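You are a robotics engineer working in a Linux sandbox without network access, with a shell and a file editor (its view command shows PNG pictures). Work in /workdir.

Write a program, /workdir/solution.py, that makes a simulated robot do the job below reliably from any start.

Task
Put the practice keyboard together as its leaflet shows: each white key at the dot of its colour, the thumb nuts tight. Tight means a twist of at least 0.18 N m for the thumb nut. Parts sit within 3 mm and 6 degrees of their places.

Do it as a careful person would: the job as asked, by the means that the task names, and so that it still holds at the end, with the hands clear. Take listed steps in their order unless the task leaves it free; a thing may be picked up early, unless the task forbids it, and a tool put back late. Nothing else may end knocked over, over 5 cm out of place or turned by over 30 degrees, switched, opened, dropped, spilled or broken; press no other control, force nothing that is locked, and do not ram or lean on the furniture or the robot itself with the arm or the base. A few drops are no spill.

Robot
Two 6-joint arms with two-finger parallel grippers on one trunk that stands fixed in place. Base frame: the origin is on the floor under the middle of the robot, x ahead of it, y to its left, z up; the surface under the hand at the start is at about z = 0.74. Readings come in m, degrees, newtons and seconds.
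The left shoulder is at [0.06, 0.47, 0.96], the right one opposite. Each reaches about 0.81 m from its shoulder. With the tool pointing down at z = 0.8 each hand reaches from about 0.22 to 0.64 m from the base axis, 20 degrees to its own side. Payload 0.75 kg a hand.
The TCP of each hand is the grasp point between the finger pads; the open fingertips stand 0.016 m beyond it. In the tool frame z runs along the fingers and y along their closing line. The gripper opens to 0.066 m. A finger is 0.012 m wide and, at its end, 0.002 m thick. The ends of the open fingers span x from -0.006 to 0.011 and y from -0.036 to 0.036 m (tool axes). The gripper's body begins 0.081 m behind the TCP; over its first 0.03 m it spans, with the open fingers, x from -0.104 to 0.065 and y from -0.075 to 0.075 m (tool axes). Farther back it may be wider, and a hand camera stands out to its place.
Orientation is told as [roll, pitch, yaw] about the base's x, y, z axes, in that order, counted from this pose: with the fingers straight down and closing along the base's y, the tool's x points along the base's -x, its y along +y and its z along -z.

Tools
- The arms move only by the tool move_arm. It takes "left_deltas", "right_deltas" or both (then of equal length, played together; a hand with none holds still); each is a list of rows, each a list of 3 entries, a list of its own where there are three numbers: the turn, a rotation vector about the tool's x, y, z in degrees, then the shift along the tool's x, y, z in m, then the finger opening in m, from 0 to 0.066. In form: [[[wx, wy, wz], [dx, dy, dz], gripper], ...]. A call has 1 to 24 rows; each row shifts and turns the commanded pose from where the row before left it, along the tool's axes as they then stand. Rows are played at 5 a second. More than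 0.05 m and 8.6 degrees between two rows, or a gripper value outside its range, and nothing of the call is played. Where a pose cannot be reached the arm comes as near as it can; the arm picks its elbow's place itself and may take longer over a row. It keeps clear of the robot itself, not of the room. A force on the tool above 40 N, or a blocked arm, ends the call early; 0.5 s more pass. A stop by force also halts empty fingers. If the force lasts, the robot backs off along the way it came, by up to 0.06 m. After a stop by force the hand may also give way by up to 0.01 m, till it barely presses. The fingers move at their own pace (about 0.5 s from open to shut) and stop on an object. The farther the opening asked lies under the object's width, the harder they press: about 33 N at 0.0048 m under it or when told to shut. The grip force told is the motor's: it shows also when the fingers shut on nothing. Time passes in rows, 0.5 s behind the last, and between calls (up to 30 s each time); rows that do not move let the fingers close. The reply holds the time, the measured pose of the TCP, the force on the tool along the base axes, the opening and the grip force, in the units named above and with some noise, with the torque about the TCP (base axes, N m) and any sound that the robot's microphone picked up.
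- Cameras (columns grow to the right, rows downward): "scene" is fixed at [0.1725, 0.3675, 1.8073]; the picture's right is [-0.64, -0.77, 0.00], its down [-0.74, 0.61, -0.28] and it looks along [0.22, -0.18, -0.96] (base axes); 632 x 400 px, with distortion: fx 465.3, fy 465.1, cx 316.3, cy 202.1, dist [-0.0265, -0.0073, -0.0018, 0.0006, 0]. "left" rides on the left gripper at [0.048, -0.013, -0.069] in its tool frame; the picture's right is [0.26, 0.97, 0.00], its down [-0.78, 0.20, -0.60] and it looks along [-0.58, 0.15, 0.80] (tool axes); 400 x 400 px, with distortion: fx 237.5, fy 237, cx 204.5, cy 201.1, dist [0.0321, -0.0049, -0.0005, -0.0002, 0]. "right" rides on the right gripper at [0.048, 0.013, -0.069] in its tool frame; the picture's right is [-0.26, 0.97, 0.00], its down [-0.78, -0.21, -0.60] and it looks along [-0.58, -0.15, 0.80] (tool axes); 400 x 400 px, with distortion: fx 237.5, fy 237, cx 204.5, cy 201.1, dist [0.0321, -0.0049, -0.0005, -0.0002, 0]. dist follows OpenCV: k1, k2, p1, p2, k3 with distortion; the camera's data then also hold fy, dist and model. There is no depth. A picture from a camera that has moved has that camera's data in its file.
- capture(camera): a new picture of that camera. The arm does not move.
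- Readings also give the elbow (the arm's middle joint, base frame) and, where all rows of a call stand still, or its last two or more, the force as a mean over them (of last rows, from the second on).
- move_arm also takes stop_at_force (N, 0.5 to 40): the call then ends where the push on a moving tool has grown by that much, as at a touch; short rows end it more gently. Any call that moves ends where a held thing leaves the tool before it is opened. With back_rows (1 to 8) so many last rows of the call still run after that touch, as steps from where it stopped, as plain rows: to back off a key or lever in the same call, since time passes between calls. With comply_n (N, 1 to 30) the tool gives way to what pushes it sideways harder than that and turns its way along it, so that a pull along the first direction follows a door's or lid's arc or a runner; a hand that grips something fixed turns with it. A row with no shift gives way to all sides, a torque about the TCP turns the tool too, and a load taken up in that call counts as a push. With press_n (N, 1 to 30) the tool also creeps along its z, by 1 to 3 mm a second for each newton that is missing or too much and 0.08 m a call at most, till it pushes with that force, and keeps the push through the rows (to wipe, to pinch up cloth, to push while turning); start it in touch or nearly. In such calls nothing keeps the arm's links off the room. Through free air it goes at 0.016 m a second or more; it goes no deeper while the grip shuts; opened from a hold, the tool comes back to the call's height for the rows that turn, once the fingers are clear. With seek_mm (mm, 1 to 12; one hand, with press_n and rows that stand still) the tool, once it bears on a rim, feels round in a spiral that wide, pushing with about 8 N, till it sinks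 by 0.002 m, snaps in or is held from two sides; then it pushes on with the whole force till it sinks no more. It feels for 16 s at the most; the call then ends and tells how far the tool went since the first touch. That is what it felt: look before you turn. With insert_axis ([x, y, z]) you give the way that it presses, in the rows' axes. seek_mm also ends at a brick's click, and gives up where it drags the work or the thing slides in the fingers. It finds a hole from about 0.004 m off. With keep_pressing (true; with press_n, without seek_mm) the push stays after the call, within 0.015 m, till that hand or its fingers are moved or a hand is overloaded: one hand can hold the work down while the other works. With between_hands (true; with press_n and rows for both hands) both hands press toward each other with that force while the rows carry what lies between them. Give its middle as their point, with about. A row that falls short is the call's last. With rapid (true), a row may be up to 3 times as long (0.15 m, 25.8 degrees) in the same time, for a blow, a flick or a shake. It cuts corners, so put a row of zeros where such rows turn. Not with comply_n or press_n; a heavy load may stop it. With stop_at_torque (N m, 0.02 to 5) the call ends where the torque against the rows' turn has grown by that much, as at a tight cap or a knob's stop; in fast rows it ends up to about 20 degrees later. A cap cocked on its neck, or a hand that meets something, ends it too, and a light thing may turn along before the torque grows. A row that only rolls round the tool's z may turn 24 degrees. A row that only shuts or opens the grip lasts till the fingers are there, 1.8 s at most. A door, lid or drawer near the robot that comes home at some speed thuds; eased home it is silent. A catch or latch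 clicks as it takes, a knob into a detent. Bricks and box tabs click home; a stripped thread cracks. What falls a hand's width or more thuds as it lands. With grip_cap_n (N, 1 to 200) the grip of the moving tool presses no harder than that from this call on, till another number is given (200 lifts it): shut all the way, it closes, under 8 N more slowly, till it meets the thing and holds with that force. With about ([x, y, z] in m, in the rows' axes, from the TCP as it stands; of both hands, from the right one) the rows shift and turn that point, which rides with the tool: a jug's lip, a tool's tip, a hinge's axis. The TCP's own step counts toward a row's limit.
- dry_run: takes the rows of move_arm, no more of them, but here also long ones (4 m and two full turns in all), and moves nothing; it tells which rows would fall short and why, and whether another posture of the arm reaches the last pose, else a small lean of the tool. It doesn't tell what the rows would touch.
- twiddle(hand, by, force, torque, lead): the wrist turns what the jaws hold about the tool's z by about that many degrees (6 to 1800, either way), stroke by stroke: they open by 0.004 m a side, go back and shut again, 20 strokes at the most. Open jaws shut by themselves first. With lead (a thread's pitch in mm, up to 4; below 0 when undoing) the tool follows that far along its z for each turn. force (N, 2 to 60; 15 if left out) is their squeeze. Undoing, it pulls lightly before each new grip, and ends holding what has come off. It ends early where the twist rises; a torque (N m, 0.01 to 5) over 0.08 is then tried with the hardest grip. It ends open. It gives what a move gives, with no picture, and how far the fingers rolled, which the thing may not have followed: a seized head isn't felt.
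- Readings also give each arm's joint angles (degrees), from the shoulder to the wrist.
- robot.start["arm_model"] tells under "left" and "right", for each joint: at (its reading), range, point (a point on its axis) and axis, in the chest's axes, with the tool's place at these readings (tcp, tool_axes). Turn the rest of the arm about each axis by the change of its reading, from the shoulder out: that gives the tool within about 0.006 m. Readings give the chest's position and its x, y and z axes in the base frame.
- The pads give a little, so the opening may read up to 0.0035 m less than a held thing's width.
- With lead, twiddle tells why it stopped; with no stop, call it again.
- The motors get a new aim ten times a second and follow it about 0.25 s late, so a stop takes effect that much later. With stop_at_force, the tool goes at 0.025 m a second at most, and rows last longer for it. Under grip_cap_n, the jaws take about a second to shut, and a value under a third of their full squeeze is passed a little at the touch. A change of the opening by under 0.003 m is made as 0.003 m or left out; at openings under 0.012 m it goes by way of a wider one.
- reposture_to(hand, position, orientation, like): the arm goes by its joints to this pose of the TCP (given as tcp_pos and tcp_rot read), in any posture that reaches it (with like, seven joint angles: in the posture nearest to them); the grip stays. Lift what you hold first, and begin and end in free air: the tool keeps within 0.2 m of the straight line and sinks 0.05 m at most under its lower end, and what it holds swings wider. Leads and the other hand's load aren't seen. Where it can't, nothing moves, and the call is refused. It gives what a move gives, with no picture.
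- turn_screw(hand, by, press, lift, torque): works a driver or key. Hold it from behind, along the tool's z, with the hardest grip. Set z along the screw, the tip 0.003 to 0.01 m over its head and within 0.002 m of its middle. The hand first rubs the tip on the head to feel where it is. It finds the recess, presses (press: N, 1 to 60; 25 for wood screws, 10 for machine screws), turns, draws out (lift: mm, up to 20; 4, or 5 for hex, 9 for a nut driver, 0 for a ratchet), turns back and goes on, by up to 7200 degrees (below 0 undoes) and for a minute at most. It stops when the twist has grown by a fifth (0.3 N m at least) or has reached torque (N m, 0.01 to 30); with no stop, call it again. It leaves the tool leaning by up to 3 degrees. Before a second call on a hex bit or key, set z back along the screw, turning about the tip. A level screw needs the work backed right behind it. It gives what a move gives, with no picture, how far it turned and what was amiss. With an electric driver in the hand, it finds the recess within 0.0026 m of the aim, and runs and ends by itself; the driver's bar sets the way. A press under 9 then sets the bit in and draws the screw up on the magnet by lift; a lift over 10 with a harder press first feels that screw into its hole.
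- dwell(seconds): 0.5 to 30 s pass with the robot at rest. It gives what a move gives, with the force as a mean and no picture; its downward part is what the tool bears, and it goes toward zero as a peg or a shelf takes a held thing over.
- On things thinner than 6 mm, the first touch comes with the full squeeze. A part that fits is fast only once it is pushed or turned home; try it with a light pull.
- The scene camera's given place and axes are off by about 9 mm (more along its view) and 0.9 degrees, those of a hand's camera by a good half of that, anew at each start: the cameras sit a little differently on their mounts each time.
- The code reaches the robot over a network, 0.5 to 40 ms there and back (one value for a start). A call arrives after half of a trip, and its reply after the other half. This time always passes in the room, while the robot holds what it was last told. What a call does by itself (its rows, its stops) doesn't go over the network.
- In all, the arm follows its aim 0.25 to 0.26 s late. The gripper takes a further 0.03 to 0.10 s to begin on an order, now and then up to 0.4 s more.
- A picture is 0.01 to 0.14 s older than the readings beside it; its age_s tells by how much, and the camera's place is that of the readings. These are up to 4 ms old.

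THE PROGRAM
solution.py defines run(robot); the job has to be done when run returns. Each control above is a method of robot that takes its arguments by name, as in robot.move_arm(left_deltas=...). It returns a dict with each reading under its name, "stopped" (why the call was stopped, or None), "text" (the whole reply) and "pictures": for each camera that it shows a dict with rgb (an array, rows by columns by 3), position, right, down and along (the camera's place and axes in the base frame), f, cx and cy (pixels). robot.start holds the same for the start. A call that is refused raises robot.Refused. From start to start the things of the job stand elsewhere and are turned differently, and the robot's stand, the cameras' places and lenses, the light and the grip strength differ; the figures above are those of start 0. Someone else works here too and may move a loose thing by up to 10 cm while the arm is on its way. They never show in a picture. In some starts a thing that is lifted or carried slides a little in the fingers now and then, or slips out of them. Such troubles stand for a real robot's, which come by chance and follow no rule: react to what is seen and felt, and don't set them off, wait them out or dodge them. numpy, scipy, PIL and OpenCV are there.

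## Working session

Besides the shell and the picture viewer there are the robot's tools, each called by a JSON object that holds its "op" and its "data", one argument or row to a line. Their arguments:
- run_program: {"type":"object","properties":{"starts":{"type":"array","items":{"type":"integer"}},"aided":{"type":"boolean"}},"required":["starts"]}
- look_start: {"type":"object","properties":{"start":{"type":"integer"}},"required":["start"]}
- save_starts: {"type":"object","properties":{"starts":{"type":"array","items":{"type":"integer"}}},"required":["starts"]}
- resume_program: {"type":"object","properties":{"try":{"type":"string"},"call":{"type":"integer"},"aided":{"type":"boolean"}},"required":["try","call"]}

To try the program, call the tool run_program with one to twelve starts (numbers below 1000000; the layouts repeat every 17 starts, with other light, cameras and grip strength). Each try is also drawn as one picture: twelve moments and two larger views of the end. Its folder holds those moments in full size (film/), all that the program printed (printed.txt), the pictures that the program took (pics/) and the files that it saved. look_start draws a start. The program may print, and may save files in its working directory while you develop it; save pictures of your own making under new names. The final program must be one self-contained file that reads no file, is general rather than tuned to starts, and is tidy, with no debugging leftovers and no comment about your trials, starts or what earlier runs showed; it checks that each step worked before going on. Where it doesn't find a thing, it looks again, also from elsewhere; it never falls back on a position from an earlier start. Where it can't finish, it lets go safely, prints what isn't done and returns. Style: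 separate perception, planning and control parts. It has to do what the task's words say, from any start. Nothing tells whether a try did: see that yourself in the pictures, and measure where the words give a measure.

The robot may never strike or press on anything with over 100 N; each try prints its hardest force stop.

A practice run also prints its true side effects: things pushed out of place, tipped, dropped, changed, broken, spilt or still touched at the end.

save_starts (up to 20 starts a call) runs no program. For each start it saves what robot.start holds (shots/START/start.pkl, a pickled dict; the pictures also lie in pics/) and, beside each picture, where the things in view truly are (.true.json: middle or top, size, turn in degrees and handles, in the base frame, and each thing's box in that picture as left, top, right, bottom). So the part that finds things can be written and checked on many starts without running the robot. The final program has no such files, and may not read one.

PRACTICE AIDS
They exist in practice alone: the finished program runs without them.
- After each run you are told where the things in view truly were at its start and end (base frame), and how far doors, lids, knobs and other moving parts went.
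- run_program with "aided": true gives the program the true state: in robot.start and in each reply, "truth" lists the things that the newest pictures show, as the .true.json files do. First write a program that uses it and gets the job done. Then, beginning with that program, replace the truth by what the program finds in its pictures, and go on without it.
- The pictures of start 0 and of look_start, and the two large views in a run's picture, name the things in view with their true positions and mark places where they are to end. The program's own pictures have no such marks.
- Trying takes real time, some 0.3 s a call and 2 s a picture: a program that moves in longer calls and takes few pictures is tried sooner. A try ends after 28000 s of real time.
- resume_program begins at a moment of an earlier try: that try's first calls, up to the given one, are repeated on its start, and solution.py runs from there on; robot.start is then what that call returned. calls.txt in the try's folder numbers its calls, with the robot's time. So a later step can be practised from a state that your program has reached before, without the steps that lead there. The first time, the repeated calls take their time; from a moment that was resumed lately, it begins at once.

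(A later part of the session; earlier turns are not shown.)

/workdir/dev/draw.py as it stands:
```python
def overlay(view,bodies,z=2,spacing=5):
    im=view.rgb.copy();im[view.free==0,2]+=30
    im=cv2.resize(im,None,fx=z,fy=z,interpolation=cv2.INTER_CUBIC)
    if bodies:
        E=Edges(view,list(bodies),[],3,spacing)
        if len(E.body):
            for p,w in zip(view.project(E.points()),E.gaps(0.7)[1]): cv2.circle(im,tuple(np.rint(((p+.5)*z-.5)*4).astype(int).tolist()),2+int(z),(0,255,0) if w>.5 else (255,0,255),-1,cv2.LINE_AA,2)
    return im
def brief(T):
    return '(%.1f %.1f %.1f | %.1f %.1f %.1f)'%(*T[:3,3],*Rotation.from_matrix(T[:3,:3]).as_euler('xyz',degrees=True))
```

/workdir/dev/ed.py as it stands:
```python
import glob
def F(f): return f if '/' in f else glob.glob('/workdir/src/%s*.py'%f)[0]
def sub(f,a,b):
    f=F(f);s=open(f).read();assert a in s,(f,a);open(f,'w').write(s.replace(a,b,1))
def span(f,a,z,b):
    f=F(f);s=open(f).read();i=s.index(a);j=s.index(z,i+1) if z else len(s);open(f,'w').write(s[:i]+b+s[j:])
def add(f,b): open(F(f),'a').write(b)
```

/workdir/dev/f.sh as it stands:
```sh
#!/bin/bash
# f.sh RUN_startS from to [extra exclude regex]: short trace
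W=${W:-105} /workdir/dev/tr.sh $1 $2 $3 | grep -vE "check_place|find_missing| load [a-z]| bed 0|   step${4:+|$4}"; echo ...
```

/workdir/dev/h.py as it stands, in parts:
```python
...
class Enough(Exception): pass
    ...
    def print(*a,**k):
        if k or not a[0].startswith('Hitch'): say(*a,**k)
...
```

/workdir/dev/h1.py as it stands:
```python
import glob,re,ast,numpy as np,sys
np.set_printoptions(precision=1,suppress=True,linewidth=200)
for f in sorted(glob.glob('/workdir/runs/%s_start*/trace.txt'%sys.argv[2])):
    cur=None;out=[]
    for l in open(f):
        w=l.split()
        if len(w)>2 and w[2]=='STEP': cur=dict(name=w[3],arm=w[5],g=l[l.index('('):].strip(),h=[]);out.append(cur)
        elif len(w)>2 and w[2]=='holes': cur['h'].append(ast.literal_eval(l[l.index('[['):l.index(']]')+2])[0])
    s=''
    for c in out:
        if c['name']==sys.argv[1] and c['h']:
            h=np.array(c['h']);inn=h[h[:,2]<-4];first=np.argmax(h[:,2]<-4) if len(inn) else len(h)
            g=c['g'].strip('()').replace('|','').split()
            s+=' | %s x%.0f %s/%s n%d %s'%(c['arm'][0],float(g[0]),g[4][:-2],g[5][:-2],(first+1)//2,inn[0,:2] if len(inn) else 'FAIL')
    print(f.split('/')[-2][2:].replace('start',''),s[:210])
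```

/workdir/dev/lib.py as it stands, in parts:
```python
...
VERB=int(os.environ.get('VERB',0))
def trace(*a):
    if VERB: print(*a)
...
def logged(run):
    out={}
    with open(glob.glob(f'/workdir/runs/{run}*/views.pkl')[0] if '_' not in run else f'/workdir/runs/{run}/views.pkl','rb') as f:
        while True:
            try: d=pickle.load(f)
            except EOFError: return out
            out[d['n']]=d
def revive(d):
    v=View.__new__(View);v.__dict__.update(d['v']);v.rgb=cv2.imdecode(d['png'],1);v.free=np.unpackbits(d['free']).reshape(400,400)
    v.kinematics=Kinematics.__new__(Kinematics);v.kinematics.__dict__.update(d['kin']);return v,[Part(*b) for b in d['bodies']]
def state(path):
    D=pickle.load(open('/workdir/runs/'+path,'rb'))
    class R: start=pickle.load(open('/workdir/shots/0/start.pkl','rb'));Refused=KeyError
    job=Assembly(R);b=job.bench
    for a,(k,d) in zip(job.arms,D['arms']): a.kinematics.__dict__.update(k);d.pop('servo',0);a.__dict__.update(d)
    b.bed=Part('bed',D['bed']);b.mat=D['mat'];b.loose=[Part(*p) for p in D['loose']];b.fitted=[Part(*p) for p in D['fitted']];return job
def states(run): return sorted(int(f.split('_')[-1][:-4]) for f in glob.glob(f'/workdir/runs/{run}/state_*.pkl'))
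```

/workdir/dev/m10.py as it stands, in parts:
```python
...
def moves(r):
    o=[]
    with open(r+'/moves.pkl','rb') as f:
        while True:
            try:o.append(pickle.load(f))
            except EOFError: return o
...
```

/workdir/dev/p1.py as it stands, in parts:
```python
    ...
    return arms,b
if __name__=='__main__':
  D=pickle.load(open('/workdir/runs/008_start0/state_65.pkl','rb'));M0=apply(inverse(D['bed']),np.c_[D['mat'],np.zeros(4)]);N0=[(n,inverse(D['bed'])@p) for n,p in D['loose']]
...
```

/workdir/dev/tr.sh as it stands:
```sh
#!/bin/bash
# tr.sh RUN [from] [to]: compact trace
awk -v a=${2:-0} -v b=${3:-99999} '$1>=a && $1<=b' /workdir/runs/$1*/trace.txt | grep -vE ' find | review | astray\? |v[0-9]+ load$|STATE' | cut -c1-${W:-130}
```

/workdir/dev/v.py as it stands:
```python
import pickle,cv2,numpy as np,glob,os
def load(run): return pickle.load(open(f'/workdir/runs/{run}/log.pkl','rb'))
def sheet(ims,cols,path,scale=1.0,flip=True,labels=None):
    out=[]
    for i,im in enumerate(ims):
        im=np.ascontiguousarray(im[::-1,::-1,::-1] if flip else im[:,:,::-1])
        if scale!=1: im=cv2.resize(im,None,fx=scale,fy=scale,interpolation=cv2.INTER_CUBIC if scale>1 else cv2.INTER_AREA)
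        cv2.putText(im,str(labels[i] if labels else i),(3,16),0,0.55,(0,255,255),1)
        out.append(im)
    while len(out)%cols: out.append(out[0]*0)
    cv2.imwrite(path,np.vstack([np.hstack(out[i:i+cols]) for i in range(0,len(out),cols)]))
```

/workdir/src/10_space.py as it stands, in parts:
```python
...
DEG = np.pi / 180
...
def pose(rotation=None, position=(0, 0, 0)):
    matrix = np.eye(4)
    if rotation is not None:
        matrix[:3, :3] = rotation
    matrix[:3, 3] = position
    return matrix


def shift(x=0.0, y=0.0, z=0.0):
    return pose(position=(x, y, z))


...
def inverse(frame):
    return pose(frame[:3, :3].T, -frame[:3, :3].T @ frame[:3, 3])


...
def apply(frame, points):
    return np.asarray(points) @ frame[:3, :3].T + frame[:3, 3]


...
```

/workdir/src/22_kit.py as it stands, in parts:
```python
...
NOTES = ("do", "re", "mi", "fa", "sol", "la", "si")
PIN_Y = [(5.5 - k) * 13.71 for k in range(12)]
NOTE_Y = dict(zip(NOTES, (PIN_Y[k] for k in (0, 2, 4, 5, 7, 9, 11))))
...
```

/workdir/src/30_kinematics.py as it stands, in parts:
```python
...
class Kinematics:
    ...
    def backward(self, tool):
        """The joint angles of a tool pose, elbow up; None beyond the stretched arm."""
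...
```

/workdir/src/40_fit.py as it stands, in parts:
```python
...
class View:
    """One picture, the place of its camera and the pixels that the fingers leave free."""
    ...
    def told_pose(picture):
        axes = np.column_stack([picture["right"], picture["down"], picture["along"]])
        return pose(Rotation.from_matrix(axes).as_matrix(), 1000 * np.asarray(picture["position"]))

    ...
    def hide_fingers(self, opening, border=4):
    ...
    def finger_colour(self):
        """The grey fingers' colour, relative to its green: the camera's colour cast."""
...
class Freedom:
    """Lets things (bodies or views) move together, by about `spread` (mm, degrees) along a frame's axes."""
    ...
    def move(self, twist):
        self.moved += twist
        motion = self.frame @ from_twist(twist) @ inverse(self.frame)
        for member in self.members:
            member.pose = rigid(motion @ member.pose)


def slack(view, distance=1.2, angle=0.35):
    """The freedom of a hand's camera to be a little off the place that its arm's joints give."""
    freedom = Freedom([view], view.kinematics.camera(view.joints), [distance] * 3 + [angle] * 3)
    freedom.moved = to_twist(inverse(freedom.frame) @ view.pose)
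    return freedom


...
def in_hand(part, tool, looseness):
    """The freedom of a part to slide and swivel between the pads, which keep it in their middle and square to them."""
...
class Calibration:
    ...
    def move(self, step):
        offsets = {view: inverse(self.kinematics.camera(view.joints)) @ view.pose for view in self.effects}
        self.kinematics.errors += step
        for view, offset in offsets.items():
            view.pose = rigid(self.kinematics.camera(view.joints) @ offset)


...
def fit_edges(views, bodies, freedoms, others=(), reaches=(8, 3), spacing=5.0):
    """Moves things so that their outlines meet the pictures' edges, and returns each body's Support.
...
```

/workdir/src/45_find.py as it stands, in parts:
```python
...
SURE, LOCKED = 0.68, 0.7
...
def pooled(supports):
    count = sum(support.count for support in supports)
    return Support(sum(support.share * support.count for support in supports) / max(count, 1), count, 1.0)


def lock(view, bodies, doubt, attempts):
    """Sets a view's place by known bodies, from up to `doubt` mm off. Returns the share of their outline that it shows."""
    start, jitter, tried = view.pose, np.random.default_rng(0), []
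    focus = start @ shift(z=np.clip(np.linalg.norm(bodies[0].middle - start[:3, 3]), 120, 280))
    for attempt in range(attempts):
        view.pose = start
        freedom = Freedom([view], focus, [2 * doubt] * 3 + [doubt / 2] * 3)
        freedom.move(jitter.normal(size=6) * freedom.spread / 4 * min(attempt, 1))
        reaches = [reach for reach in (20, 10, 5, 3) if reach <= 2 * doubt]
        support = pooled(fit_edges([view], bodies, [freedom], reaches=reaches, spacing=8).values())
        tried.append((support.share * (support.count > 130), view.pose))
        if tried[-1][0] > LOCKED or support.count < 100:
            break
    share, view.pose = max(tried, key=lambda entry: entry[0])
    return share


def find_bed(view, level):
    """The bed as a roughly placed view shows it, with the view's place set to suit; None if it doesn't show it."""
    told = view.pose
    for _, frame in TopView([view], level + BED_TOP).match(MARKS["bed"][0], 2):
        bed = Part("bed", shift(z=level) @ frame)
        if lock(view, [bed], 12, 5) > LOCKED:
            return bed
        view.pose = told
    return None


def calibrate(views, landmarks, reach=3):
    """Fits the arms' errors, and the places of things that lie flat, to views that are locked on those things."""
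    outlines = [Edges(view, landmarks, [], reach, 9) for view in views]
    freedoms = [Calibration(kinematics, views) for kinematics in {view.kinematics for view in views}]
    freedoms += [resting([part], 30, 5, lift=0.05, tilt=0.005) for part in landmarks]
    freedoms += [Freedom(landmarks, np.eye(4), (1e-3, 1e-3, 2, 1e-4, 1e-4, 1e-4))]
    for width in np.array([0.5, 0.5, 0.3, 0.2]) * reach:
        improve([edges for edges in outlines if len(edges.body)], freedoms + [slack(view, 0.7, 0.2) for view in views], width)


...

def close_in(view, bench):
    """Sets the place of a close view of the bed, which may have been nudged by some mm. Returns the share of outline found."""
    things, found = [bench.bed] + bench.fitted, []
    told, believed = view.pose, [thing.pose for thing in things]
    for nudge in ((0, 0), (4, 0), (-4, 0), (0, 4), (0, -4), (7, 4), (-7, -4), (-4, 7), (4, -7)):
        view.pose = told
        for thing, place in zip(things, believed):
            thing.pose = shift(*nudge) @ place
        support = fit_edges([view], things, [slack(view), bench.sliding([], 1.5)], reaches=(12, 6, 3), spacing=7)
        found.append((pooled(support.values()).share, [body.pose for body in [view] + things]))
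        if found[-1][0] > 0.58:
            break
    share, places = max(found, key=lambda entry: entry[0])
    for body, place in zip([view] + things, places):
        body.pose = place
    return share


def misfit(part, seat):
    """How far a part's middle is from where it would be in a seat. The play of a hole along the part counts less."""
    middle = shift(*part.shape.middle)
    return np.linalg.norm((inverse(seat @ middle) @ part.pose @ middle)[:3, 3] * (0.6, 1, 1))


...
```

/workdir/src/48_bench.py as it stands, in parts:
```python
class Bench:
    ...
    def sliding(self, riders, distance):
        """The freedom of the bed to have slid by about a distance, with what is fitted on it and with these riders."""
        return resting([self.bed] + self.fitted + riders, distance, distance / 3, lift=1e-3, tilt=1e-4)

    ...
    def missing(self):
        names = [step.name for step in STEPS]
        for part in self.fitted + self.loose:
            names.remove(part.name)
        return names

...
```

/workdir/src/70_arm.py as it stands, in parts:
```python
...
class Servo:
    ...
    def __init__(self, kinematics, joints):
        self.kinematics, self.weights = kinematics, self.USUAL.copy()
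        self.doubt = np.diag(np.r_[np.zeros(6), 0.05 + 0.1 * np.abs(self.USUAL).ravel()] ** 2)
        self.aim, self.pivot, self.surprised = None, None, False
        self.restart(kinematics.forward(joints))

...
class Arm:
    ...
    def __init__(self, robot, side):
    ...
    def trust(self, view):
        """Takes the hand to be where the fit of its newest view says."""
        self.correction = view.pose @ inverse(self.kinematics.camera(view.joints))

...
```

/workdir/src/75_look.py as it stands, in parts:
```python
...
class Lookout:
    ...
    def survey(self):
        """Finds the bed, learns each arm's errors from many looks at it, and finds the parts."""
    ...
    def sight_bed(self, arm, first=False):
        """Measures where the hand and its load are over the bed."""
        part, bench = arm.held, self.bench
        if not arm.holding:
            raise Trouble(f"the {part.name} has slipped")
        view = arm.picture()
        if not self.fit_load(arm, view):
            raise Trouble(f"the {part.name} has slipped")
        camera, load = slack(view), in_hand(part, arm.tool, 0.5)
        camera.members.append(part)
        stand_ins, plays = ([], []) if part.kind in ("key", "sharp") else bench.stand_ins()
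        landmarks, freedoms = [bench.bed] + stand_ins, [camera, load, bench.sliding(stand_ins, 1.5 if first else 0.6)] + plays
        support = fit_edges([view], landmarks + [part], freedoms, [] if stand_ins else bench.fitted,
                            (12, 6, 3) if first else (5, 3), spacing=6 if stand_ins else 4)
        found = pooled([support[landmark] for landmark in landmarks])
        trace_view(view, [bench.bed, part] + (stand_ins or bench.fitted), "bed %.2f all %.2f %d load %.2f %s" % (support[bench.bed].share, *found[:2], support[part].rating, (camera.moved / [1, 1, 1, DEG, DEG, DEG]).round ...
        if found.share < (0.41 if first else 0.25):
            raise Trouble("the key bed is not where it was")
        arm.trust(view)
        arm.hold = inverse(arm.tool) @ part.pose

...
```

View /workdir/pics/a.png

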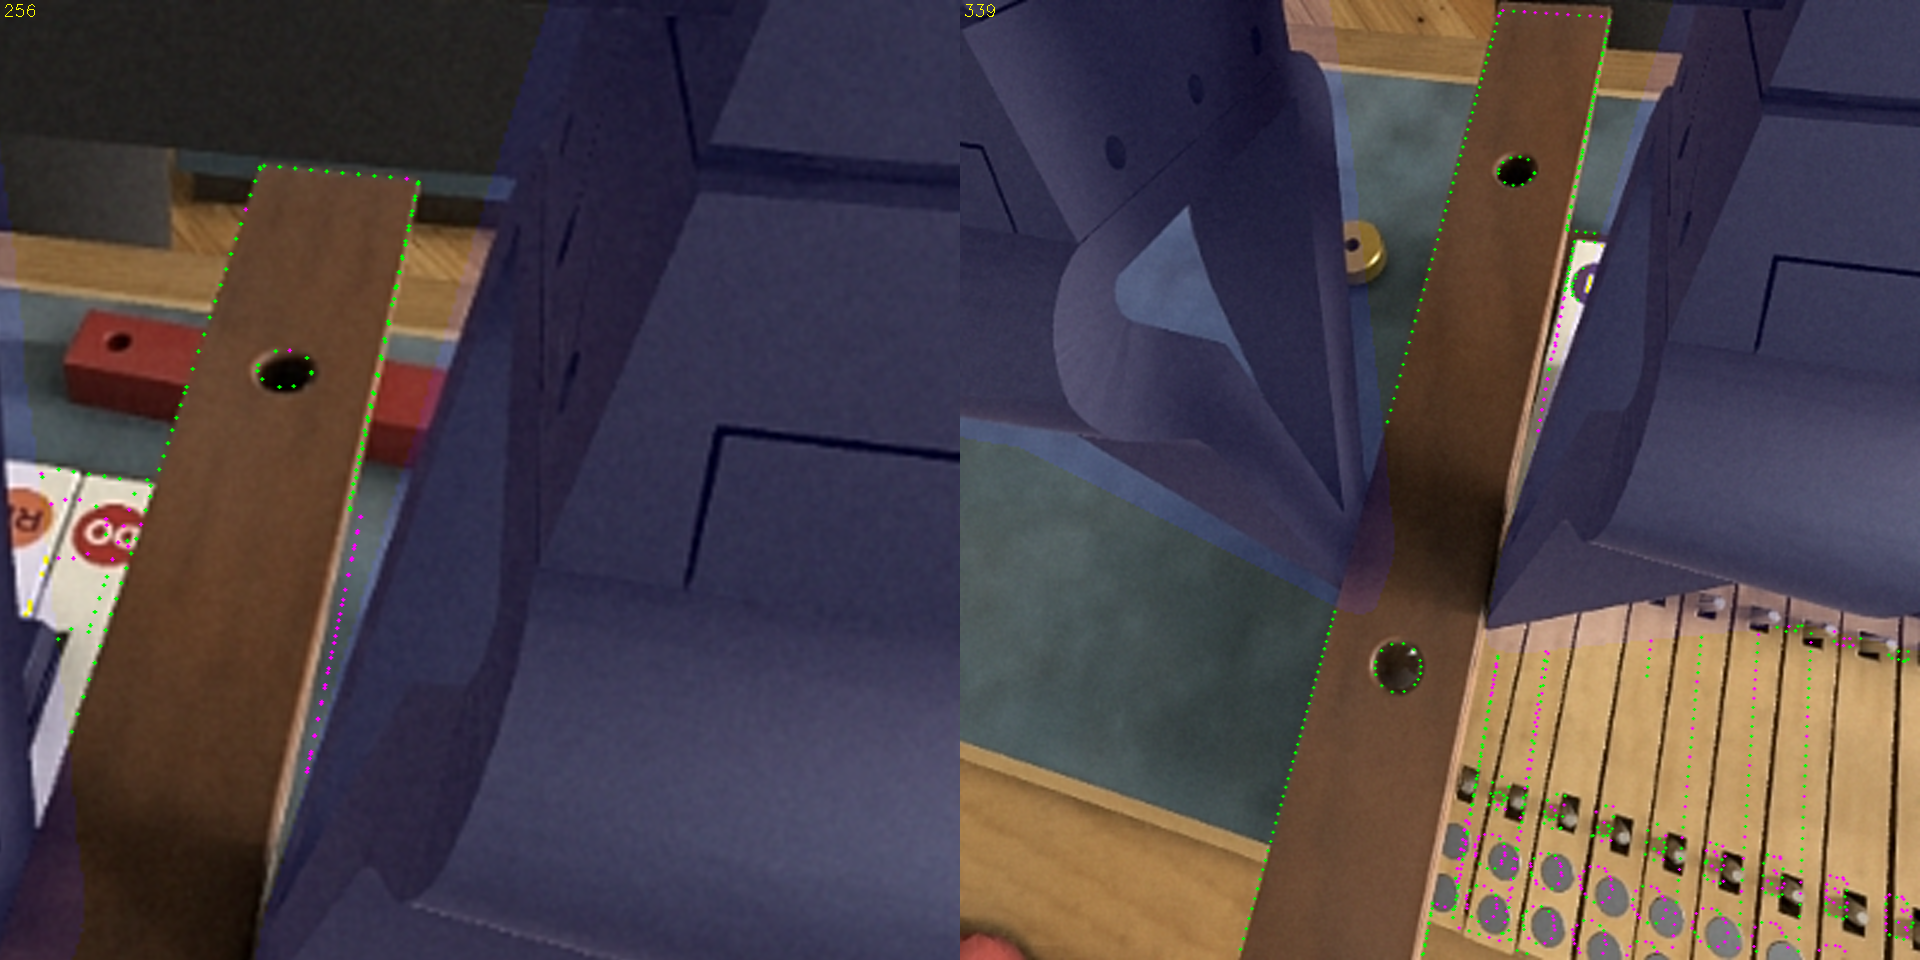

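```bash
cd /workdir; for d in runs/03[345]_start*; do echo ${d:5} $(grep -h calibrated $d/trace.txt | awk '{print $4,$5}') $(grep -h -A1 refined $d/trace.txt | tr -d '\n' | sed -E 's/.*\)\] (\[[^]]*\]).*/\1/'); done; ls runs/035_start222/pics | head -8; ls runs/035_start222/pics | wc -l; cat runs/035_start222/pics/$(ls runs/035_start222/pics | grep json | sed -n 5p) | head -c 900
```

```text
033_start102 right 8 left 14 [0.25 0.23 0.29 0.06 0.05 0.06]
033_start104 right 12 left 11 [0.32 0.23 0.21 0.06 0.08 0.06]
033_start105 right 12 left 10 [0.37 0.36 0.45 0.1 0.12 0.09]
033_start106 right 12 left 10 [0.4 0.41 0.33 0.1 0.09 0.08]
033_start108 right 12 left 12 [0.4 0.26 0.3 0.07 0.07 0.05]
033_start109 right 12 left 11 [0.46 0.31 0.48 0.12 0.17 0.1 ]
033_start110 right 12 left 11 [0.35 0.36 0.42 0.09 0.13 0.08]
033_start111 right 12 left 11 [0.52 0.49 0.3 0.08 0.07 0.09]
033_start115 right 12 left 11 [0.37 0.29 0.24 0.08 0.08 0.05]
033_start116 right 12 left 11 [0.39 0.41 0.36 0.08 0.11 0.07]
033_start117 right 7 left 14 [0.31 0.32 0.35 0.09 0.07 0.08]
033_start120 right 11 left 12 [0.46 0.37 0.33 0.13 0.12 0.11]
034_start204 right 8 left 14 [0.24 0.31 0.23 0.05 0.05 0.06]
034_start206 right 12 left 10 [0.26 0.24 0.23 0.05 0.06 0.05]
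034_start208 right 12 left 10 [0.36 0.35 0.27 0.08 0.08 0.07]
034_start209 right 10 left 12 [0.3 0.29 0.44 0.1 0.1 0.07]
034_start211 right 12 left 11 [0.33 0.33 0.4 0.11 0.14 0.09]
034_start212 right 12 left 12 [0.25 0.22 0.38 0.09 0.1 0.07]
034_start214 right 12 left 11 [0.27 0.31 0.5 0.08 0.1 0.07]
034_start215 right 12 left 11 [0.34 0.22 0.29 0.06 0.06 0.05]
034_start216 right 12 left 11 [0.36 0.34 0.55 0.11 0.1 0.1 ]
034_start217 right 12 left 11 [0.39 0.34 0.3 0.08 0.08 0.06]
034_start218 right 12 left 11 [0.41 0.38 0.3 0.09 0.11 0.11]
034_start220 right 12 left 11 [0.31 0.29 0.35 0.07 0.08 0.07]
035_start221 right 7 left 14 [0.28 0.29 0.34 0.06 0.07 0.09]
035_start222 right 10 left 9 [0.94 1.19 0.95 0.17 0.22 0.1 ]
035_start223 right 12 left 11 [0.3 0.28 0.21 0.06 0.07 0.06]
035_start224 right 12 left 10 [0.3 0.28 0.47 0.1 0.09 0.08]
035_start225 right 12 left 10 [0.38 0.39 0.28 0.1 0.06 0.07]
035_start226 right 9 left 12 [0.34 0.25 0.4 0.09 0.08 0.08]
035_start227 right 12 left 12 [0.35 0.3 0.26 0.06 0.08 0.06]
035_start228 right 12 left 11 [0.31 0.31 0.43 0.11 0.16 0.08]
035_start229 right 12 left 11 [0.34 0.32 0.35 0.09 0.11 0.07]
035_start230 right 12 left 12 [0.49 0.46 0.36 0.09 0.09 0.06]
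035_start232 right 12 left 12 [0.26 0.21 0.26 0.06 0.08 0.05]
035_start235 right 11 left 11 [0.38 0.35 0.34 0.08 0.1 0.08]
000_left.json
000_left.png
000_right.json
000_right.png
000_scene.json
000_scene.png
005_left.json
005_left.png
728
{"position": [0.5044, 0.5895, 1.0179], "right": [0.2306, -0.9667, 0.1101], "down": [-0.9554, -0.2035, 0.2142], "along": [-0.1847, -0.1546, -0.9706], "f": 237.5, "cx": 204.5, "cy": 201.1, "fy": 237.0, "dist": [0.0321, -0.0049, -0.0005, -0.0002, 0], "model": "radial", "age_s": 0.047}
```

```bash
cd /workdir/dev; cat > sv.py <<'E'
from lib import *
import lib
def picture(run,name):
    d=json.load(open(f'/workdir/runs/{run}/pics/{name}.json'));d['rgb']=cv2.imread(f'/workdir/runs/{run}/pics/{name}.png')[...,::-1];return d
def replay(run):
    """an Assembly whose arms replay a run's pictures"""
    J=state(f'{run}/state_{states(run)[0]}.pkl');M={}
    with open(f'/workdir/runs/{run}/moves.pkl','rb') as f:
        try:
            while True: m=pickle.load(f);M[m[0]]=m
        except EOFError: pass
    names=sorted((os.path.basename(f)[:-4] for f in glob.glob(f'/workdir/runs/{run}/pics/*.png') if '/000_' not in f),key=lambda n:int(n.split('_')[0]))
    J.taken=[]
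    for a in J.arms:
        a.kinematics.errors[:]=0;cast=View(picture(run,'000_'+a.side),a.kinematics,a.joints,None).finger_colour();a.gain=np.float32((1,1,.96)/cast);a.width=66
        def pic(a=a):
            n=names.pop(0);assert n.endswith(a.side),n
            q=M[max(k for k in M if k<=int(n.split('_')[0]) and M[k][1]==a.side)][9];p=picture(run,n)
            q2=a.kinematics.backward(View.told_pose(p)@inverse(a.kinematics.told_mount));a.joints=q2
            v=View(p,a.kinematics,q2,a.gain);v.hide_fingers(66);v.n=n;J.taken.append(v);return v
        a.picture=pic
    def send(arm,joints):
        for o in J.arms:
            if o is not arm: o.joints=o.parked
        arm.joints=joints
    J.lookout.send=send;J.bench.__init__();return J
def show(J):
    for v in J.taken:
        s=pooled(fit_edges([v],[J.bench.bed],[],reaches=(3,),spacing=8).values());r=pooled(fit_edges([v],J.bench.loose,[],reaches=(3,),spacing=8).values()) if J.bench.loose else s
        print(v.n,'bed %.2f %d parts %.2f %d'%(*s[:2],*r[:2]),(slack(v).moved/[1,1,1,DEG,DEG,DEG]).round(1))
if __name__=='__main__':
    for run in sys.argv[1:]:
        J=replay(run);ref=J.lookout._refine
        def r(v): VERB>1 and show(J);ref(v)
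        J.lookout._refine=r;t=time.time();J.lookout.survey();VERB>1 and show(J)
        print(run,brief(J.bench.bed.pose),J.bench.missing(),np.std([slack(v).moved/[1,1,1,DEG,DEG,DEG] for v in J.taken],0).round(2),round(time.time()-t))
E
VERB=2 python3 sv.py 035_start222 | grep -v ^find | cut -c1-200
```

```text
calibrated right 10 [ 0.1   0.11 -0.4   2.29  3.63  2.02  0.08 -0.11 -0.05 -0.02  0.82 -0.06  0.29 -0.    0.22] [0.79 0.83 0.89]
calibrated left 10 [ -0.27  -1.83   2.96  -1.52  -1.45  -1.7    0.99  -0.27  -0.11   3.79   7.89 -14.13  -0.18   0.28  -0.1 ] [1.02 1.08 1.16]
005_left bed 0.00 0 parts 0.69 481 [0. 0. 0. 0. 0. 0.]
007_left bed 0.00 0 parts 0.54 352 [0. 0. 0. 0. 0. 0.]
010_left bed 0.33 91 parts 0.63 545 [0. 0. 0. 0. 0. 0.]
012_left bed 0.38 76 parts 0.52 606 [0. 0. 0. 0. 0. 0.]
014_left bed 0.86 204 parts 0.55 286 [-0.8  0.7  0.1 -0.2 -0.2  0. ]
017_left bed 0.74 479 parts 0.50 690 [ 1.3 -2.1  0.6  0.4  0.   0.1]
019_left bed 0.71 490 parts 0.41 722 [ 0.7 -2.4  0.5  0.7  0.3  0.1]
021_left bed 0.88 356 parts 0.48 458 [-0.7 -0.5  0.2  0.2 -0.3  0.3]
025_right bed 0.00 0 parts 0.56 286 [0. 0. 0. 0. 0. 0.]
027_right bed 0.00 0 parts 0.61 217 [0. 0. 0. 0. 0. 0.]
030_right bed 0.69 160 parts 0.75 513 [-0.5 -0.3  0.3  0.2 -0.1  0.1]
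032_right bed 0.53 123 parts 0.65 505 [0. 0. 0. 0. 0. 0.]
035_right bed 0.66 178 parts 0.74 412 [0. 0. 0. 0. 0. 0.]
037_right bed 0.79 381 parts 0.74 551 [ 0.8  0.3  0.3 -0.1 -0.2 -0. ]
040_right bed 0.82 573 parts 0.75 427 [ 0.2  0.  -0.3  0.1  0.1 -0.2]
042_right bed 0.84 597 parts 0.76 430 [-0.1 -0.2 -0.2  0.2 -0.  -0.2]
045_right bed 0.85 515 parts 0.77 159 [-0.3  0.5  0.4 -0.1  0.1  0.2]
047_right bed 0.82 628 parts 0.70 145 [-0.4 -0.4 -0.1  0.2  0.  -0. ]
050_right bed 0.76 466 parts 0.60 517 [ 0.7 -0.   0.1 -0.2  0.1  0.1]
052_right bed 0.84 515 parts 0.52 626 [-0.3  0.   0.  -0.1 -0.1 -0. ]
055_right bed 0.74 448 parts 0.53 333 [ 0.5  0.   0.1 -0.2  0.1  0.1]
057_right bed 0.86 574 parts 0.70 261 [-0.6  0.2 -0.5  0.  -0.  -0. ]
063_left bed 0.87 625 parts 0.47 560 [-1.5  0.6  0.1 -0.4 -0.2 -0.4]
065_left bed 0.82 475 parts 0.40 526 [-1.3  2.  -0.3 -0.2 -0.6  0.1]
068_left bed 0.85 513 parts 0.44 430 [-0.1  0.7  1.5 -0.2  0.3 -0.1]
070_left bed 0.68 544 parts 0.41 286 [ 2.1  1.4 -1.2 -0.5  0.7  0.2]
073_left bed 0.88 485 parts 0.64 612 [-2.1 -1.  -0.8  0.3 -0.7 -0.4]
075_left bed 0.30 561 parts 0.50 241 [0. 0. 0. 0. 0. 0.]
078_left bed 0.70 573 parts 0.40 341 [ 2.4  0.8 -0.8 -0.1  0.7  0. ]
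080_left bed 0.37 455 parts 0.59 449 [0. 0. 0. 0. 0. 0.]
refined [array([  0.17,  -1.3 ,   1.95,  -1.57,  -1.12,  -0.93,   0.19,  -0.35,   0.03,   3.24,   7.84, -13.  ,  -0.16,   0.35,   0.07]), array([-0.97, -0.1 , -0.3 ,  2.32,  3.66,  1.8 ,  0.01, -0.16,
005_left bed 0.00 0 parts 0.83 473 [-1.3  1.2 -0.3 -0.1  0.1 -0.2]
007_left bed 0.00 0 parts 0.81 364 [-1.4  0.6  0.3 -0.2 -0.2 -0.2]
010_left bed 0.46 89 parts 0.78 573 [ 0.1 -0.1  0.6  0.1 -0.   0.1]
012_left bed 0.55 75 parts 0.71 628 [ 0.9 -0.2 -0.2  0.1 -0.1  0.2]
014_left bed 0.86 208 parts 0.60 321 [-1.   0.2 -0.  -0.1 -0.3  0.1]
017_left bed 0.63 496 parts 0.70 682 [-0.2 -2.4 -2.6  0.3  0.2  0.2]
019_left bed 0.67 505 parts 0.43 734 [ 3.  -4.8 -0.3  0.2  0.3  0.1]
021_left bed 0.88 359 parts 0.56 474 [-0.3 -0.7  0.7 -0.  -0.2  0.2]
025_right bed 0.00 0 parts 0.85 298 [-0.8 -0.1 -0.1  0.  -0.1 -0. ]
027_right bed 0.00 0 parts 0.82 238 [-0.3 -0.1  0.4 -0.1 -0.1 -0.1]
030_right bed 0.69 171 parts 0.84 516 [-0.3 -0.3  0.1 -0.   0.   0.1]
032_right bed 0.73 126 parts 0.82 520 [-0.1 -0.2 -0.2  0.1 -0.1  0.1]
035_right bed 0.79 206 parts 0.83 421 [-0.6  0.2  0.1  0.   0.  -0. ]
037_right bed 0.79 380 parts 0.82 540 [ 1.1  0.3  0.7 -0.  -0.2 -0. ]
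040_right bed 0.83 585 parts 0.83 443 [ 0.3 -0.  -0.5  0.2  0.2 -0.1]
042_right bed 0.84 606 parts 0.81 438 [ 0.1 -0.4 -0.5  0.2 -0.1 -0.2]
045_right bed 0.84 538 parts 0.83 177 [-0.2  0.   0.1 -0.2  0.2  0.1]
047_right bed 0.82 652 parts 0.78 151 [ 0.1 -0.4 -0.3  0.2 -0.  -0.1]
050_right bed 0.75 486 parts 0.70 533 [ 0.9 -0.  -0.2 -0.2  0.1  0. ]
052_right bed 0.84 547 parts 0.72 656 [-0.9  1.2 -0.   0.1  0.1 -0. ]
055_right bed 0.74 458 parts 0.72 357 [ 0.3 -0.6  0.6 -0.3  0.2  0.2]
057_right bed 0.85 590 parts 0.83 303 [ 0.3  0.4 -0.3  0.1 -0.1 -0. ]
063_left bed 0.86 639 parts 0.70 588 [-1.7  2.7  1.5  0.3 -0.  -0.3]
065_left bed 0.83 482 parts 0.49 550 [-1.   1.1  0.2 -0.3 -0.4  0.1]
068_left bed 0.83 538 parts 0.69 445 [ 0.1  0.9  1.9  0.2  0.1 -0. ]
070_left bed 0.65 549 parts 0.47 303 [ 2.5  1.9 -0.1 -0.4  0.6  0.1]
073_left bed 0.87 538 parts 0.67 634 [-2.3 -1.3 -0.1  0.3 -0.5 -0.4]
075_left bed 0.34 573 parts 0.55 259 [ 0.4 -0.3 -0.9  0.1  0.   0.1]
078_left bed 0.69 589 parts 0.38 359 [ 3.5  0.5 -1.5 -0.1  0.7  0.1]
080_left bed 0.73 465 parts 0.79 434 [-1.1  0.9  0.5 -0.3 -0.5 -0.1]
035_start222 (421.9 100.9 751.4 | -0.0 -0.0 -0.1) [] [1.27 1.28 0.78 0.19 0.26 0.14] 76
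```

```bash
cd /workdir/dev; python3 - <<'E'
from ed import *
sub('22','PIN_Y = [(5.5 - k) * 13.71 for k in range(12)]','PIN_PITCH = 13.71\nPIN_Y = [(5.5 - k) * PIN_PITCH for k in range(12)]')
span('45','def lock(','def find_bed','''def lock(view, bodies, doubt, attempts):
    """Sets a view's place by the bed and what is on it, from up to `doubt` mm off. Returns the share of outline found.

    The rows of pins also fit when they are one pin off, so those places are tried as well.
    """
    def fit_from(place, doubt, jitter):
        view.pose = place
        focus = place @ shift(z=np.clip(np.linalg.norm(bodies[0].middle - place[:3, 3]), 120, 280))
        freedom = Freedom([view], focus, [2 * doubt] * 3 + [doubt / 2] * 3)
        freedom.move(jitter * freedom.spread / 4)
        reaches = [reach for reach in (20, 10, 5, 3) if reach <= 2 * doubt]
        support = pooled(fit_edges([view], bodies, [freedom], reaches=reaches, spacing=8).values())
        tried.append((support.share * (support.count > 130), view.pose))
        return support

    start, chance, tried = view.pose, np.random.default_rng(0), []
    for attempt in range(attempts):
        if fit_from(start, doubt, chance.normal(size=6) * min(attempt, 1)).count < 100 or tried[-1][0] > LOCKED:
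            break
    share, place = max(tried, key=lambda entry: entry[0])
    for pins in (1, -1) if 0.5 < share < 0.85 else ():
        fit_from(shift(*pins * PIN_PITCH * bodies[0].pose[:3, 1]) @ place, 5, 0)
    share, view.pose = max(tried, key=lambda entry: entry[0])
    return share


''')
E
VERB=2 python3 sv.py 035_start222 | grep -v ^find | cut -c1-200 | grep -E "left|start|calib" | tail -19
```

```text
078_left bed 0.88 567 parts 0.82 298 [-0.3  0.3 -0.   0.1  0.1  0.1]
080_left bed 0.82 467 parts 0.83 435 [ 0.1 -0.6 -0.  -0.1 -0.   0. ]
005_left bed 0.00 0 parts 0.88 461 [-0.8 -0.2 -0.5  0.  -0.  -0.2]
007_left bed 0.00 0 parts 0.85 399 [-0.1 -0.5  0.1  0.1 -0.1 -0.1]
010_left bed 0.79 70 parts 0.85 587 [-0.  -0.3  0.   0.  -0.1 -0.1]
012_left bed 0.77 68 parts 0.86 619 [-0.5 -0.1 -0.2 -0.  -0.1 -0. ]
014_left bed 0.86 208 parts 0.84 314 [ 0.1  0.3  0.  -0.1 -0.   0. ]
017_left bed 0.83 477 parts 0.85 698 [-0.4 -0.7  0.3 -0.1  0.1 -0. ]
019_left bed 0.84 523 parts 0.86 679 [-0.1 -0.  -0.1  0.   0.1  0. ]
021_left bed 0.88 359 parts 0.87 423 [ 1.1 -0.2 -0.1 -0.1  0.   0.1]
063_left bed 0.87 640 parts 0.81 549 [ 0.3  0.8 -0.3  0.1 -0.   0.1]
065_left bed 0.84 493 parts 0.88 477 [-0.1  0.4  0.3 -0.   0.1 -0.1]
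068_left bed 0.85 526 parts 0.74 429 [ 0.4  0.5 -0.2 -0.   0.   0.1]
070_left bed 0.86 547 parts 0.85 274 [-0.1  0.6  0.3  0.1 -0.   0.1]
073_left bed 0.88 542 parts 0.87 589 [ 0.7 -0.4 -0.2  0.  -0.   0. ]
075_left bed 0.80 554 parts 0.83 270 [-0.   0.2  0.4 -0.  -0.  -0.1]
078_left bed 0.88 575 parts 0.82 319 [-0.5  0.4  0.2  0.1  0.   0.3]
080_left bed 0.82 473 parts 0.85 456 [ 0.  -0.5 -0.2 -0.1  0.   0. ]
035_start222 (425.6 97.2 753.3 | -0.0 -0.0 -0.7) [] [0.46 0.39 0.37 0.13 0.12 0.1 ] 58
```

```bash
cd /workdir/dev; python3 - <<'E'
from ed import *
span('45','def close_in(','def misfit(','''def close_in(view, bench, load=()):
    """Sets the place of a close view of the bed, which may have been nudged by some mm. The hand's load goes with the view."""
    things, found = [bench.bed] + bench.fitted, []
    bodies = things + [view, *load]
    believed = [body.pose for body in bodies]
    for nudge in ((0, 0), (0, 7), (0, -7), (0, 13), (0, -13), (5, 3), (-5, -3), (5, -3), (-5, 3), (9, 6), (-9, -6)):
        slide = shift(*believed[0][:3, :2] @ nudge)
        for body, place in zip(bodies, believed):
            body.pose = slide @ place if body in things else place
        support = fit_edges([view], things, [slack(view, load), bench.sliding([], 1.5)], load, (12, 6, 3), 7)
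        found.append((pooled(support.values()).share - np.hypot(*nudge) / 300, [body.pose for body in bodies]))
        trace("  nudge", nudge, round(found[-1][0], 2), (bodies[0].pose - believed[0])[:2, 3].round(1))
        if found[-1][0] > 0.8:
            break
    for body, place in zip(bodies, max(found, key=lambda entry: entry[0])[1]):
        body.pose = place


''')
span('40','def slack(','    freedom.moved = to_twist','''def slack(view, load=(), distance=1.2, angle=0.35):
    """The freedom of a hand's camera, with the hand's load, to be a little off the place that its arm's joints give."""
    freedom = Freedom([view, *load], view.kinematics.camera(view.joints), [distance] * 3 + [angle] * 3)
''')
sub('45','slack(view, 0.7, 0.2)','slack(view, (), 0.7, 0.2)')
span('75','        camera, load = slack(view), in_hand','        found = pooled','''        if first:
            close_in(view, bench, [part])
        stand_ins, plays = ([], []) if part.kind in ("key", "sharp") else bench.stand_ins()
        landmarks, camera = [bench.bed] + stand_ins, slack(view, [part])
        freedoms = [camera, in_hand(part, arm.tool, 0.5), bench.sliding(stand_ins, 0.6)] + plays
        support = fit_edges([view], landmarks + [part], freedoms, [] if stand_ins else bench.fitted, (5, 3), 6 if stand_ins else 4)
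''')
sub('75','''            close_in(view, bench, [part])
''','''            close_in(view, bench, [part])
            arm.trust(view)
''')
E
cat > c4.py <<'E'
from lib import *
tot=0
for f in sorted(glob.glob('/workdir/runs/%s'%sys.argv[1])):
    run=f.split('/')[-1];L=logged(run);S=states(run);call={}
    for l in open(f+'/trace.txt'):
        w=l.split()
        if len(w)>2 and w[2][0]=='v' and w[2][1:].isdigit(): call[int(w[2][1:])]=int(w[0])
    done=set()
    for n,d in L.items():
        if d['tag'].startswith('bed '):
            s=max(c for c in S if c<=call[n])
            if s in done: continue
            done.add(s);v,B=revive(d);rel=inverse(B[0].pose)@B[1].pose;b=state(f'{run}/state_{s}.pkl').bench
            told=v.kinematics.camera(v.joints);B[1].pose=told@inverse(v.pose)@B[1].pose;v.pose=told
            t=time.time();close_in(v,b,[B[1]]);tot+=1
            dd=apply(inverse(b.bed.pose)@B[1].pose,B[1].shape.middle)-apply(rel,B[1].shape.middle)
            if np.linalg.norm(dd)>1.6: print(run,n,B[1].name,d['tag'][:22],dd.round(1),round(time.time()-t,1),flush=True)
print(tot)
E
(python3 c4.py '035_start22[1-6]' > /tmp/a.txt &  python3 c4.py '035_start2[23][02789]' > /tmp/b.txt; wait); cat /tmp/a.txt /tmp/b.txt
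```

```text
035_start221 119 la bed 0.62 all 0.62 240  [-0.5  1.6 -0.6] 3.0
035_start221 145 sharp bed 0.71 all 0.71 214  [ 1.   0.7 -2.5] 2.8
035_start221 158 sharp bed 0.75 all 0.75 266  [ 0.2  0.7 -2.6] 3.1
035_start222 18 re bed 0.58 all 0.58 340  [-0.3 -1.3  1.1] 1.2
035_start222 87 la bed 0.58 all 0.58 300  [-0.6 -1.1 -1.1] 2.8
035_start222 141 sharp bed 0.81 all 0.81 230  [ 0.5  0.9 -1.6] 2.9
035_start222 171 sharp bed 0.52 all 0.52 357  [-0.8 -2.3 -1.8] 4.5
035_start222 222 cheek bed 0.54 all 0.72 424  [-0.9  7.6 -1.8] 0.8
035_start222 252 cheek bed 0.63 all 0.74 607  [ 0.7 13.5  0.2] 4.3
035_start222 305 cheek bed 0.72 all 0.77 452  [ 1.8 10.3  0.3] 2.8
035_start222 335 cheek bed 0.52 all 0.54 559  [ 0.5  8.6 -2.5] 3.3
035_start222 365 cheek bed 0.66 all 0.73 503  [-0.6 12.7 -0.4] 2.8
035_start222 400 cheek bed 0.51 all 0.55 542  [-5.1  1.9 -4.7] 3.3
035_start223 114 sharp bed 0.77 all 0.77 269  [ 0.6  0.3 -2.1] 2.7
035_start223 131 sharp bed 0.75 all 0.75 264  [ 0.2  0.8 -1.8] 3.0
035_start224 125 sharp bed 0.72 all 0.72 316  [-0.1  1.7 -0.8] 3.8
035_start224 170 sharp bed 0.86 all 0.86 115  [-1.2  0.9 -1.3] 3.7
035_start225 114 sharp bed 0.76 all 0.76 249  [ 0.3  0.2 -2.3] 2.9
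035_start225 153 sharp bed 0.79 all 0.79 251  [-0.9 -0.  -1.4] 3.4
035_start226 111 sharp bed 0.60 all 0.60 419  [-0.4  0.3 -1.7] 3.9
035_start226 128 sharp bed 0.75 all 0.75 271  [ 0.3  1.2 -2.3] 3.1
035_start226 145 sharp bed 0.70 all 0.70 287  [ 0.3  1.8 -2. ] 3.5
106
035_start222 18 re bed 0.58 all 0.58 340  [-0.3 -1.3  1.1] 1.2
035_start222 87 la bed 0.58 all 0.58 300  [-0.6 -1.1 -1.1] 2.6
035_start222 141 sharp bed 0.81 all 0.81 230  [ 0.5  0.9 -1.6] 2.8
035_start222 171 sharp bed 0.52 all 0.52 357  [-0.8 -2.3 -1.8] 5.0
035_start222 222 cheek bed 0.54 all 0.72 424  [-0.9  7.6 -1.8] 0.9
035_start222 252 cheek bed 0.63 all 0.74 607  [ 0.7 13.5  0.2] 4.7
035_start222 305 cheek bed 0.72 all 0.77 452  [ 1.8 10.3  0.3] 2.8
035_start222 335 cheek bed 0.52 all 0.54 559  [ 0.5  8.6 -2.5] 3.6
035_start222 365 cheek bed 0.66 all 0.73 503  [-0.6 12.7 -0.4] 3.0
035_start222 400 cheek bed 0.51 all 0.55 542  [-5.1  1.9 -4.7] 3.6
035_start227 72 la bed 0.62 all 0.62 267  [-0.3  1.1 -1.6] 2.8
035_start227 102 sharp bed 0.73 all 0.73 208  [ 0.4  1.1 -2.8] 2.8
035_start227 119 sharp bed 0.75 all 0.75 277  [-0.1  0.9 -2.4] 3.3
035_start227 214 nut bed 0.81 all 0.85 1071 [ 1.1  1.4 -1.4] 0.6
035_start228 18 re bed 0.79 all 0.79 634  [-0.3 -1.8  0.6] 1.7
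035_start228 57 sol bed 0.59 all 0.59 305  [-0.4  0.5 -1.6] 2.6
035_start228 70 la bed 0.58 all 0.58 260  [-0.4  1.5 -1.8] 2.5
035_start228 108 sharp bed 0.72 all 0.72 397  [ 0.7  0.7 -2.6] 4.0
035_start228 125 sharp bed 0.71 all 0.71 427  [ 0.3  0.9 -1.6] 4.3
035_start230 18 re bed 0.80 all 0.80 521  [-0.  -1.5 -1.5] 1.4
035_start230 95 si bed 0.75 all 0.75 296  [-0.8  1.4 -0.3] 3.1
035_start232 37 mi bed 0.83 all 0.83 518  [ 0.   0.7 -1.4] 1.7
035_start232 112 sharp bed 0.75 all 0.75 225  [ 0.   0.6 -2.9] 2.6
035_start232 129 sharp bed 0.75 all 0.75 274  [-0.1  0.9 -3.3] 3.1
035_start232 254 nut bed 0.81 all 0.82 960  [-1.3  0.3  0.9] 5.6
108
```

```bash
cd /workdir/dev; python3 - <<'E'
from ed import *
sub('75','bench.sliding(stand_ins, 0.6)] + plays','bench.sliding(stand_ins, 1.5 if first else 0.6)] + plays')
E
python3 h1.py sharp '035' | sed -E 's/x[0-9]+ //g' | cut -c1-200; cd ..; W=140 dev/f.sh 035_start226 540 700 "find |holes|stray\?|astray" | head -60
```

```text
5_221  | l -24/-0 n1 [ 0.7 -0.4] | l -35/-0 n1 [-0.3  0.1] | l -35/-0 n1 [-0.1 -0.2] | l -24/-0 n1 [0.3 0. ] | l 0/180 n1 [-0.9  0.1]
5_222  | l -35/-0 n1 [ 0.5 -0.7] | l -35/-0 n1 [ 0.8 -0.3] | l -35/-0 n1 [-0.  -0.6] | r -35/-0 n1 [-0.2 -0.8] | l -35/-0 n1 [-1.1 -0.2]
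5_223  | l -35/-0 n1 [0.6 0.5] | l -35/-0 n1 [-1.1  0.3] | l -35/-0 n1 [-0.7 -1. ] | l -35/-0 n1 [-0.2  0.3] | l -35/-0 n1 [-1.2  0.3]
5_224  | r -35/-0 n1 [0.6 0.6] | r -35/-0 n1 [-1.3 -0.2] | r -35/-0 n1 [ 0.1 -0.6] | r -35/-0 n1 [0.7 0.2] | r -12/-0 n1 [-0.1 -0.1]
5_225  | l -24/-0 n1 [-1.1  0.7] | r -35/-0 n1 [-0.1  0.2] | r -35/-0 n1 [-1.4 -0.6] | r -35/-0 n1 [-0.1  0.7] | r -24/-0 n1 [ 0.9 -0.8]
5_226  | l -35/-0 n1 [-0.3 -0.7] | l -24/-0 n1 [ 0.8 -0.1] | l -24/-0 n1 [-0.4 -0.4] | l -24/-0 n1 [0.5 0.3] | l -35/-0 n1 [-0.2 -0.1]
5_227  | l -24/-0 n1 [ 0.3 -0.3] | l -24/-0 n1 [ 0.7 -1.3] | r -35/-0 n1 [-0.1 -0.5] | r -35/-0 n1 [ 0.2 -0.3] | r -35/-0 n1 [-0.1  0.5]
5_228  | l -35/-0 n1 [-1.1 -0.3] | l -35/-0 n1 [-0.3 -1.3] | r -35/-0 n1 [ 0.3 -0.8] | r -35/-0 n1 [ 0.5 -0.3] | r -12/-0 n1 [-0.  -0.2]
5_229  | l -24/-0 n1 [-0.1  0.6] | r -35/-0 n1 [ 0.2 -0.7] | r -35/-0 n1 [-1.4 -1.1] | r -35/-0 n1 [0.5 0.3] | r -12/-0 n1 [-0.2 -0.3]
5_230  | r -35/-0 n1 [-0.9  0.5] | r -35/-0 n1 [ 0.2 -0.6] | r -35/-0 n1 [-0.1  0.3] | r -24/-0 n1 [0.1 0.7] | r -24/-0 n1 [-1.3 -0.7]
5_232  | l -24/-0 n1 [-0.2  0.1] | l -24/-0 n1 [-0.4 -0.3] | r -35/-0 n1 [ 0.4 -0.8] | r -35/-0 n1 [0.3 0.9] | r -35/-0 n1 [-0.1 -0.3]
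5_235  | l -24/-0 n1 [ 1.3 -0.1] | l -24/-0 n1 [ 0.1 -1.4] | r -35/-0 n1 [-0.7 -1. ] | r -35/-0 n1 [-0.3 -0.5] | r -24/-0 n1 [ 0.  -0.1]
543 929s STEP cheek cheek left True False 1.0 (121.2 0.0 39.5 | 180.0 -24.0 -0.0)
546 937s v198 part cheek 0.21
546 937s HITCH fit the cheek is not where it was
549 943s v199 check_bed True (424.8 107.9 750.3 | 0.0 0.0 -0.8)
555 956s STEP cheek cheek left True False 1.0 (123.9 0.0 40.1 | 180.0 -12.0 -0.0)
558 968s v203 part cheek 0.78
562 974s gripped 24.400000000000002 [0.1 0.5 0.1] 23.1
567 983s INJECT cheek 0.59 (383.4 142.8 925.1 | 174.6 8.1 110.0)
569 985s HITCH fit the left arm did not get through
572 989s v206 check_bed False (424.8 107.9 750.3 | 0.0 0.0 -0.8)
574 1003s v207 check_bed False (424.8 107.9 750.3 | 0.0 0.0 -0.8)
576 1012s v208 check_bed False (424.8 107.9 750.3 | 0.0 0.0 -0.8)
576 1012s HITCH check_bed the key bed is nowhere to be seen
582 1027s stray 0.54 cheek (388.8 128.0 813.3 | -94.3 4.8 128.9)
588 1046s stray 0.35 cheek (402.7 115.4 816.4 | -175.7 9.8 -57.2)
594 1070s stray 0.55 cheek (389.1 128.3 813.3 | 85.6 4.8 128.7)
600 1091s stray 0.53 cheek (389.7 128.3 813.2 | 83.6 5.0 128.8)
600 1091s STEP cheek cheek left False True -2.8 (112.0 11.5 18.0 | 90.0 0.0 0.0)
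602 1108s v221 part cheek 0.46
602 1108s HITCH fit the cheek is not where it was
605 1113s v222 check_bed False (424.8 107.9 750.3 | 0.0 0.0 -0.8)
607 1126s v223 check_bed False (424.8 107.9 750.3 | 0.0 0.0 -0.8)
609 1135s v224 check_bed False (424.8 107.9 750.3 | 0.0 0.0 -0.8)
609 1135s HITCH check_bed the key bed is nowhere to be seen
615 1151s stray 0.55 cheek (389.6 127.9 812.7 | -85.4 -4.1 -51.4)
621 1172s stray 0.54 cheek (388.8 127.6 812.6 | -92.8 5.1 129.0)
621 1172s STEP cheek cheek left False True -2.8 (112.0 -11.5 18.0 | -90.0 0.0 0.0)
623 1192s v231 part cheek 0.46
623 1192s HITCH fit the cheek is not where it was
626 1197s v232 check_bed False (424.8 107.9 750.3 | 0.0 0.0 -0.8)
628 1209s v233 check_bed True (421.7 107.8 750.3 | -0.0 -0.0 -0.8)
634 1226s stray 0.54 cheek (389.4 128.1 813.8 | 86.1 4.6 128.7)
640 1247s stray 0.56 cheek (389.5 127.9 812.8 | 86.0 4.9 128.7)
640 1247s SHOVE cheek left (440.9 34.9 820.6 | 86.0 4.9 128.7) (449.4 36.0 820.6 | 86.0 4.9 146.4)
657 1300s stray 0.53 cheek (376.0 122.5 810.5 | -94.9 6.1 156.8)
663 1322s stray 0.54 cheek (375.9 122.7 810.8 | -94.5 5.9 156.6)
663 1322s STEP cheek cheek left False True -2.8 (118.0 -11.5 18.0 | 90.0 0.0 180.0)
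665 1338s v246 part cheek 0.50
669 1345s gripped 35.7 [-0.1  0.9  0.2] 22.8
677 1356s v250 offer 0.68 (-1.6 -3.2 -0.1 | 1.2 -0.5 1.1)
681 1362s gripped 24.400000000000002 [-0.1  0.4  0.6] 23.2
694 1387s STEP cheek cheek right False False 3.0 (101.9 0.0 41.9 | 180.0 35.0 180.0)
696 1392s v252 part cheek 0.82
700 1398s gripped 24.6 [-0.3 -0.3  1.4] 23.1
...
```

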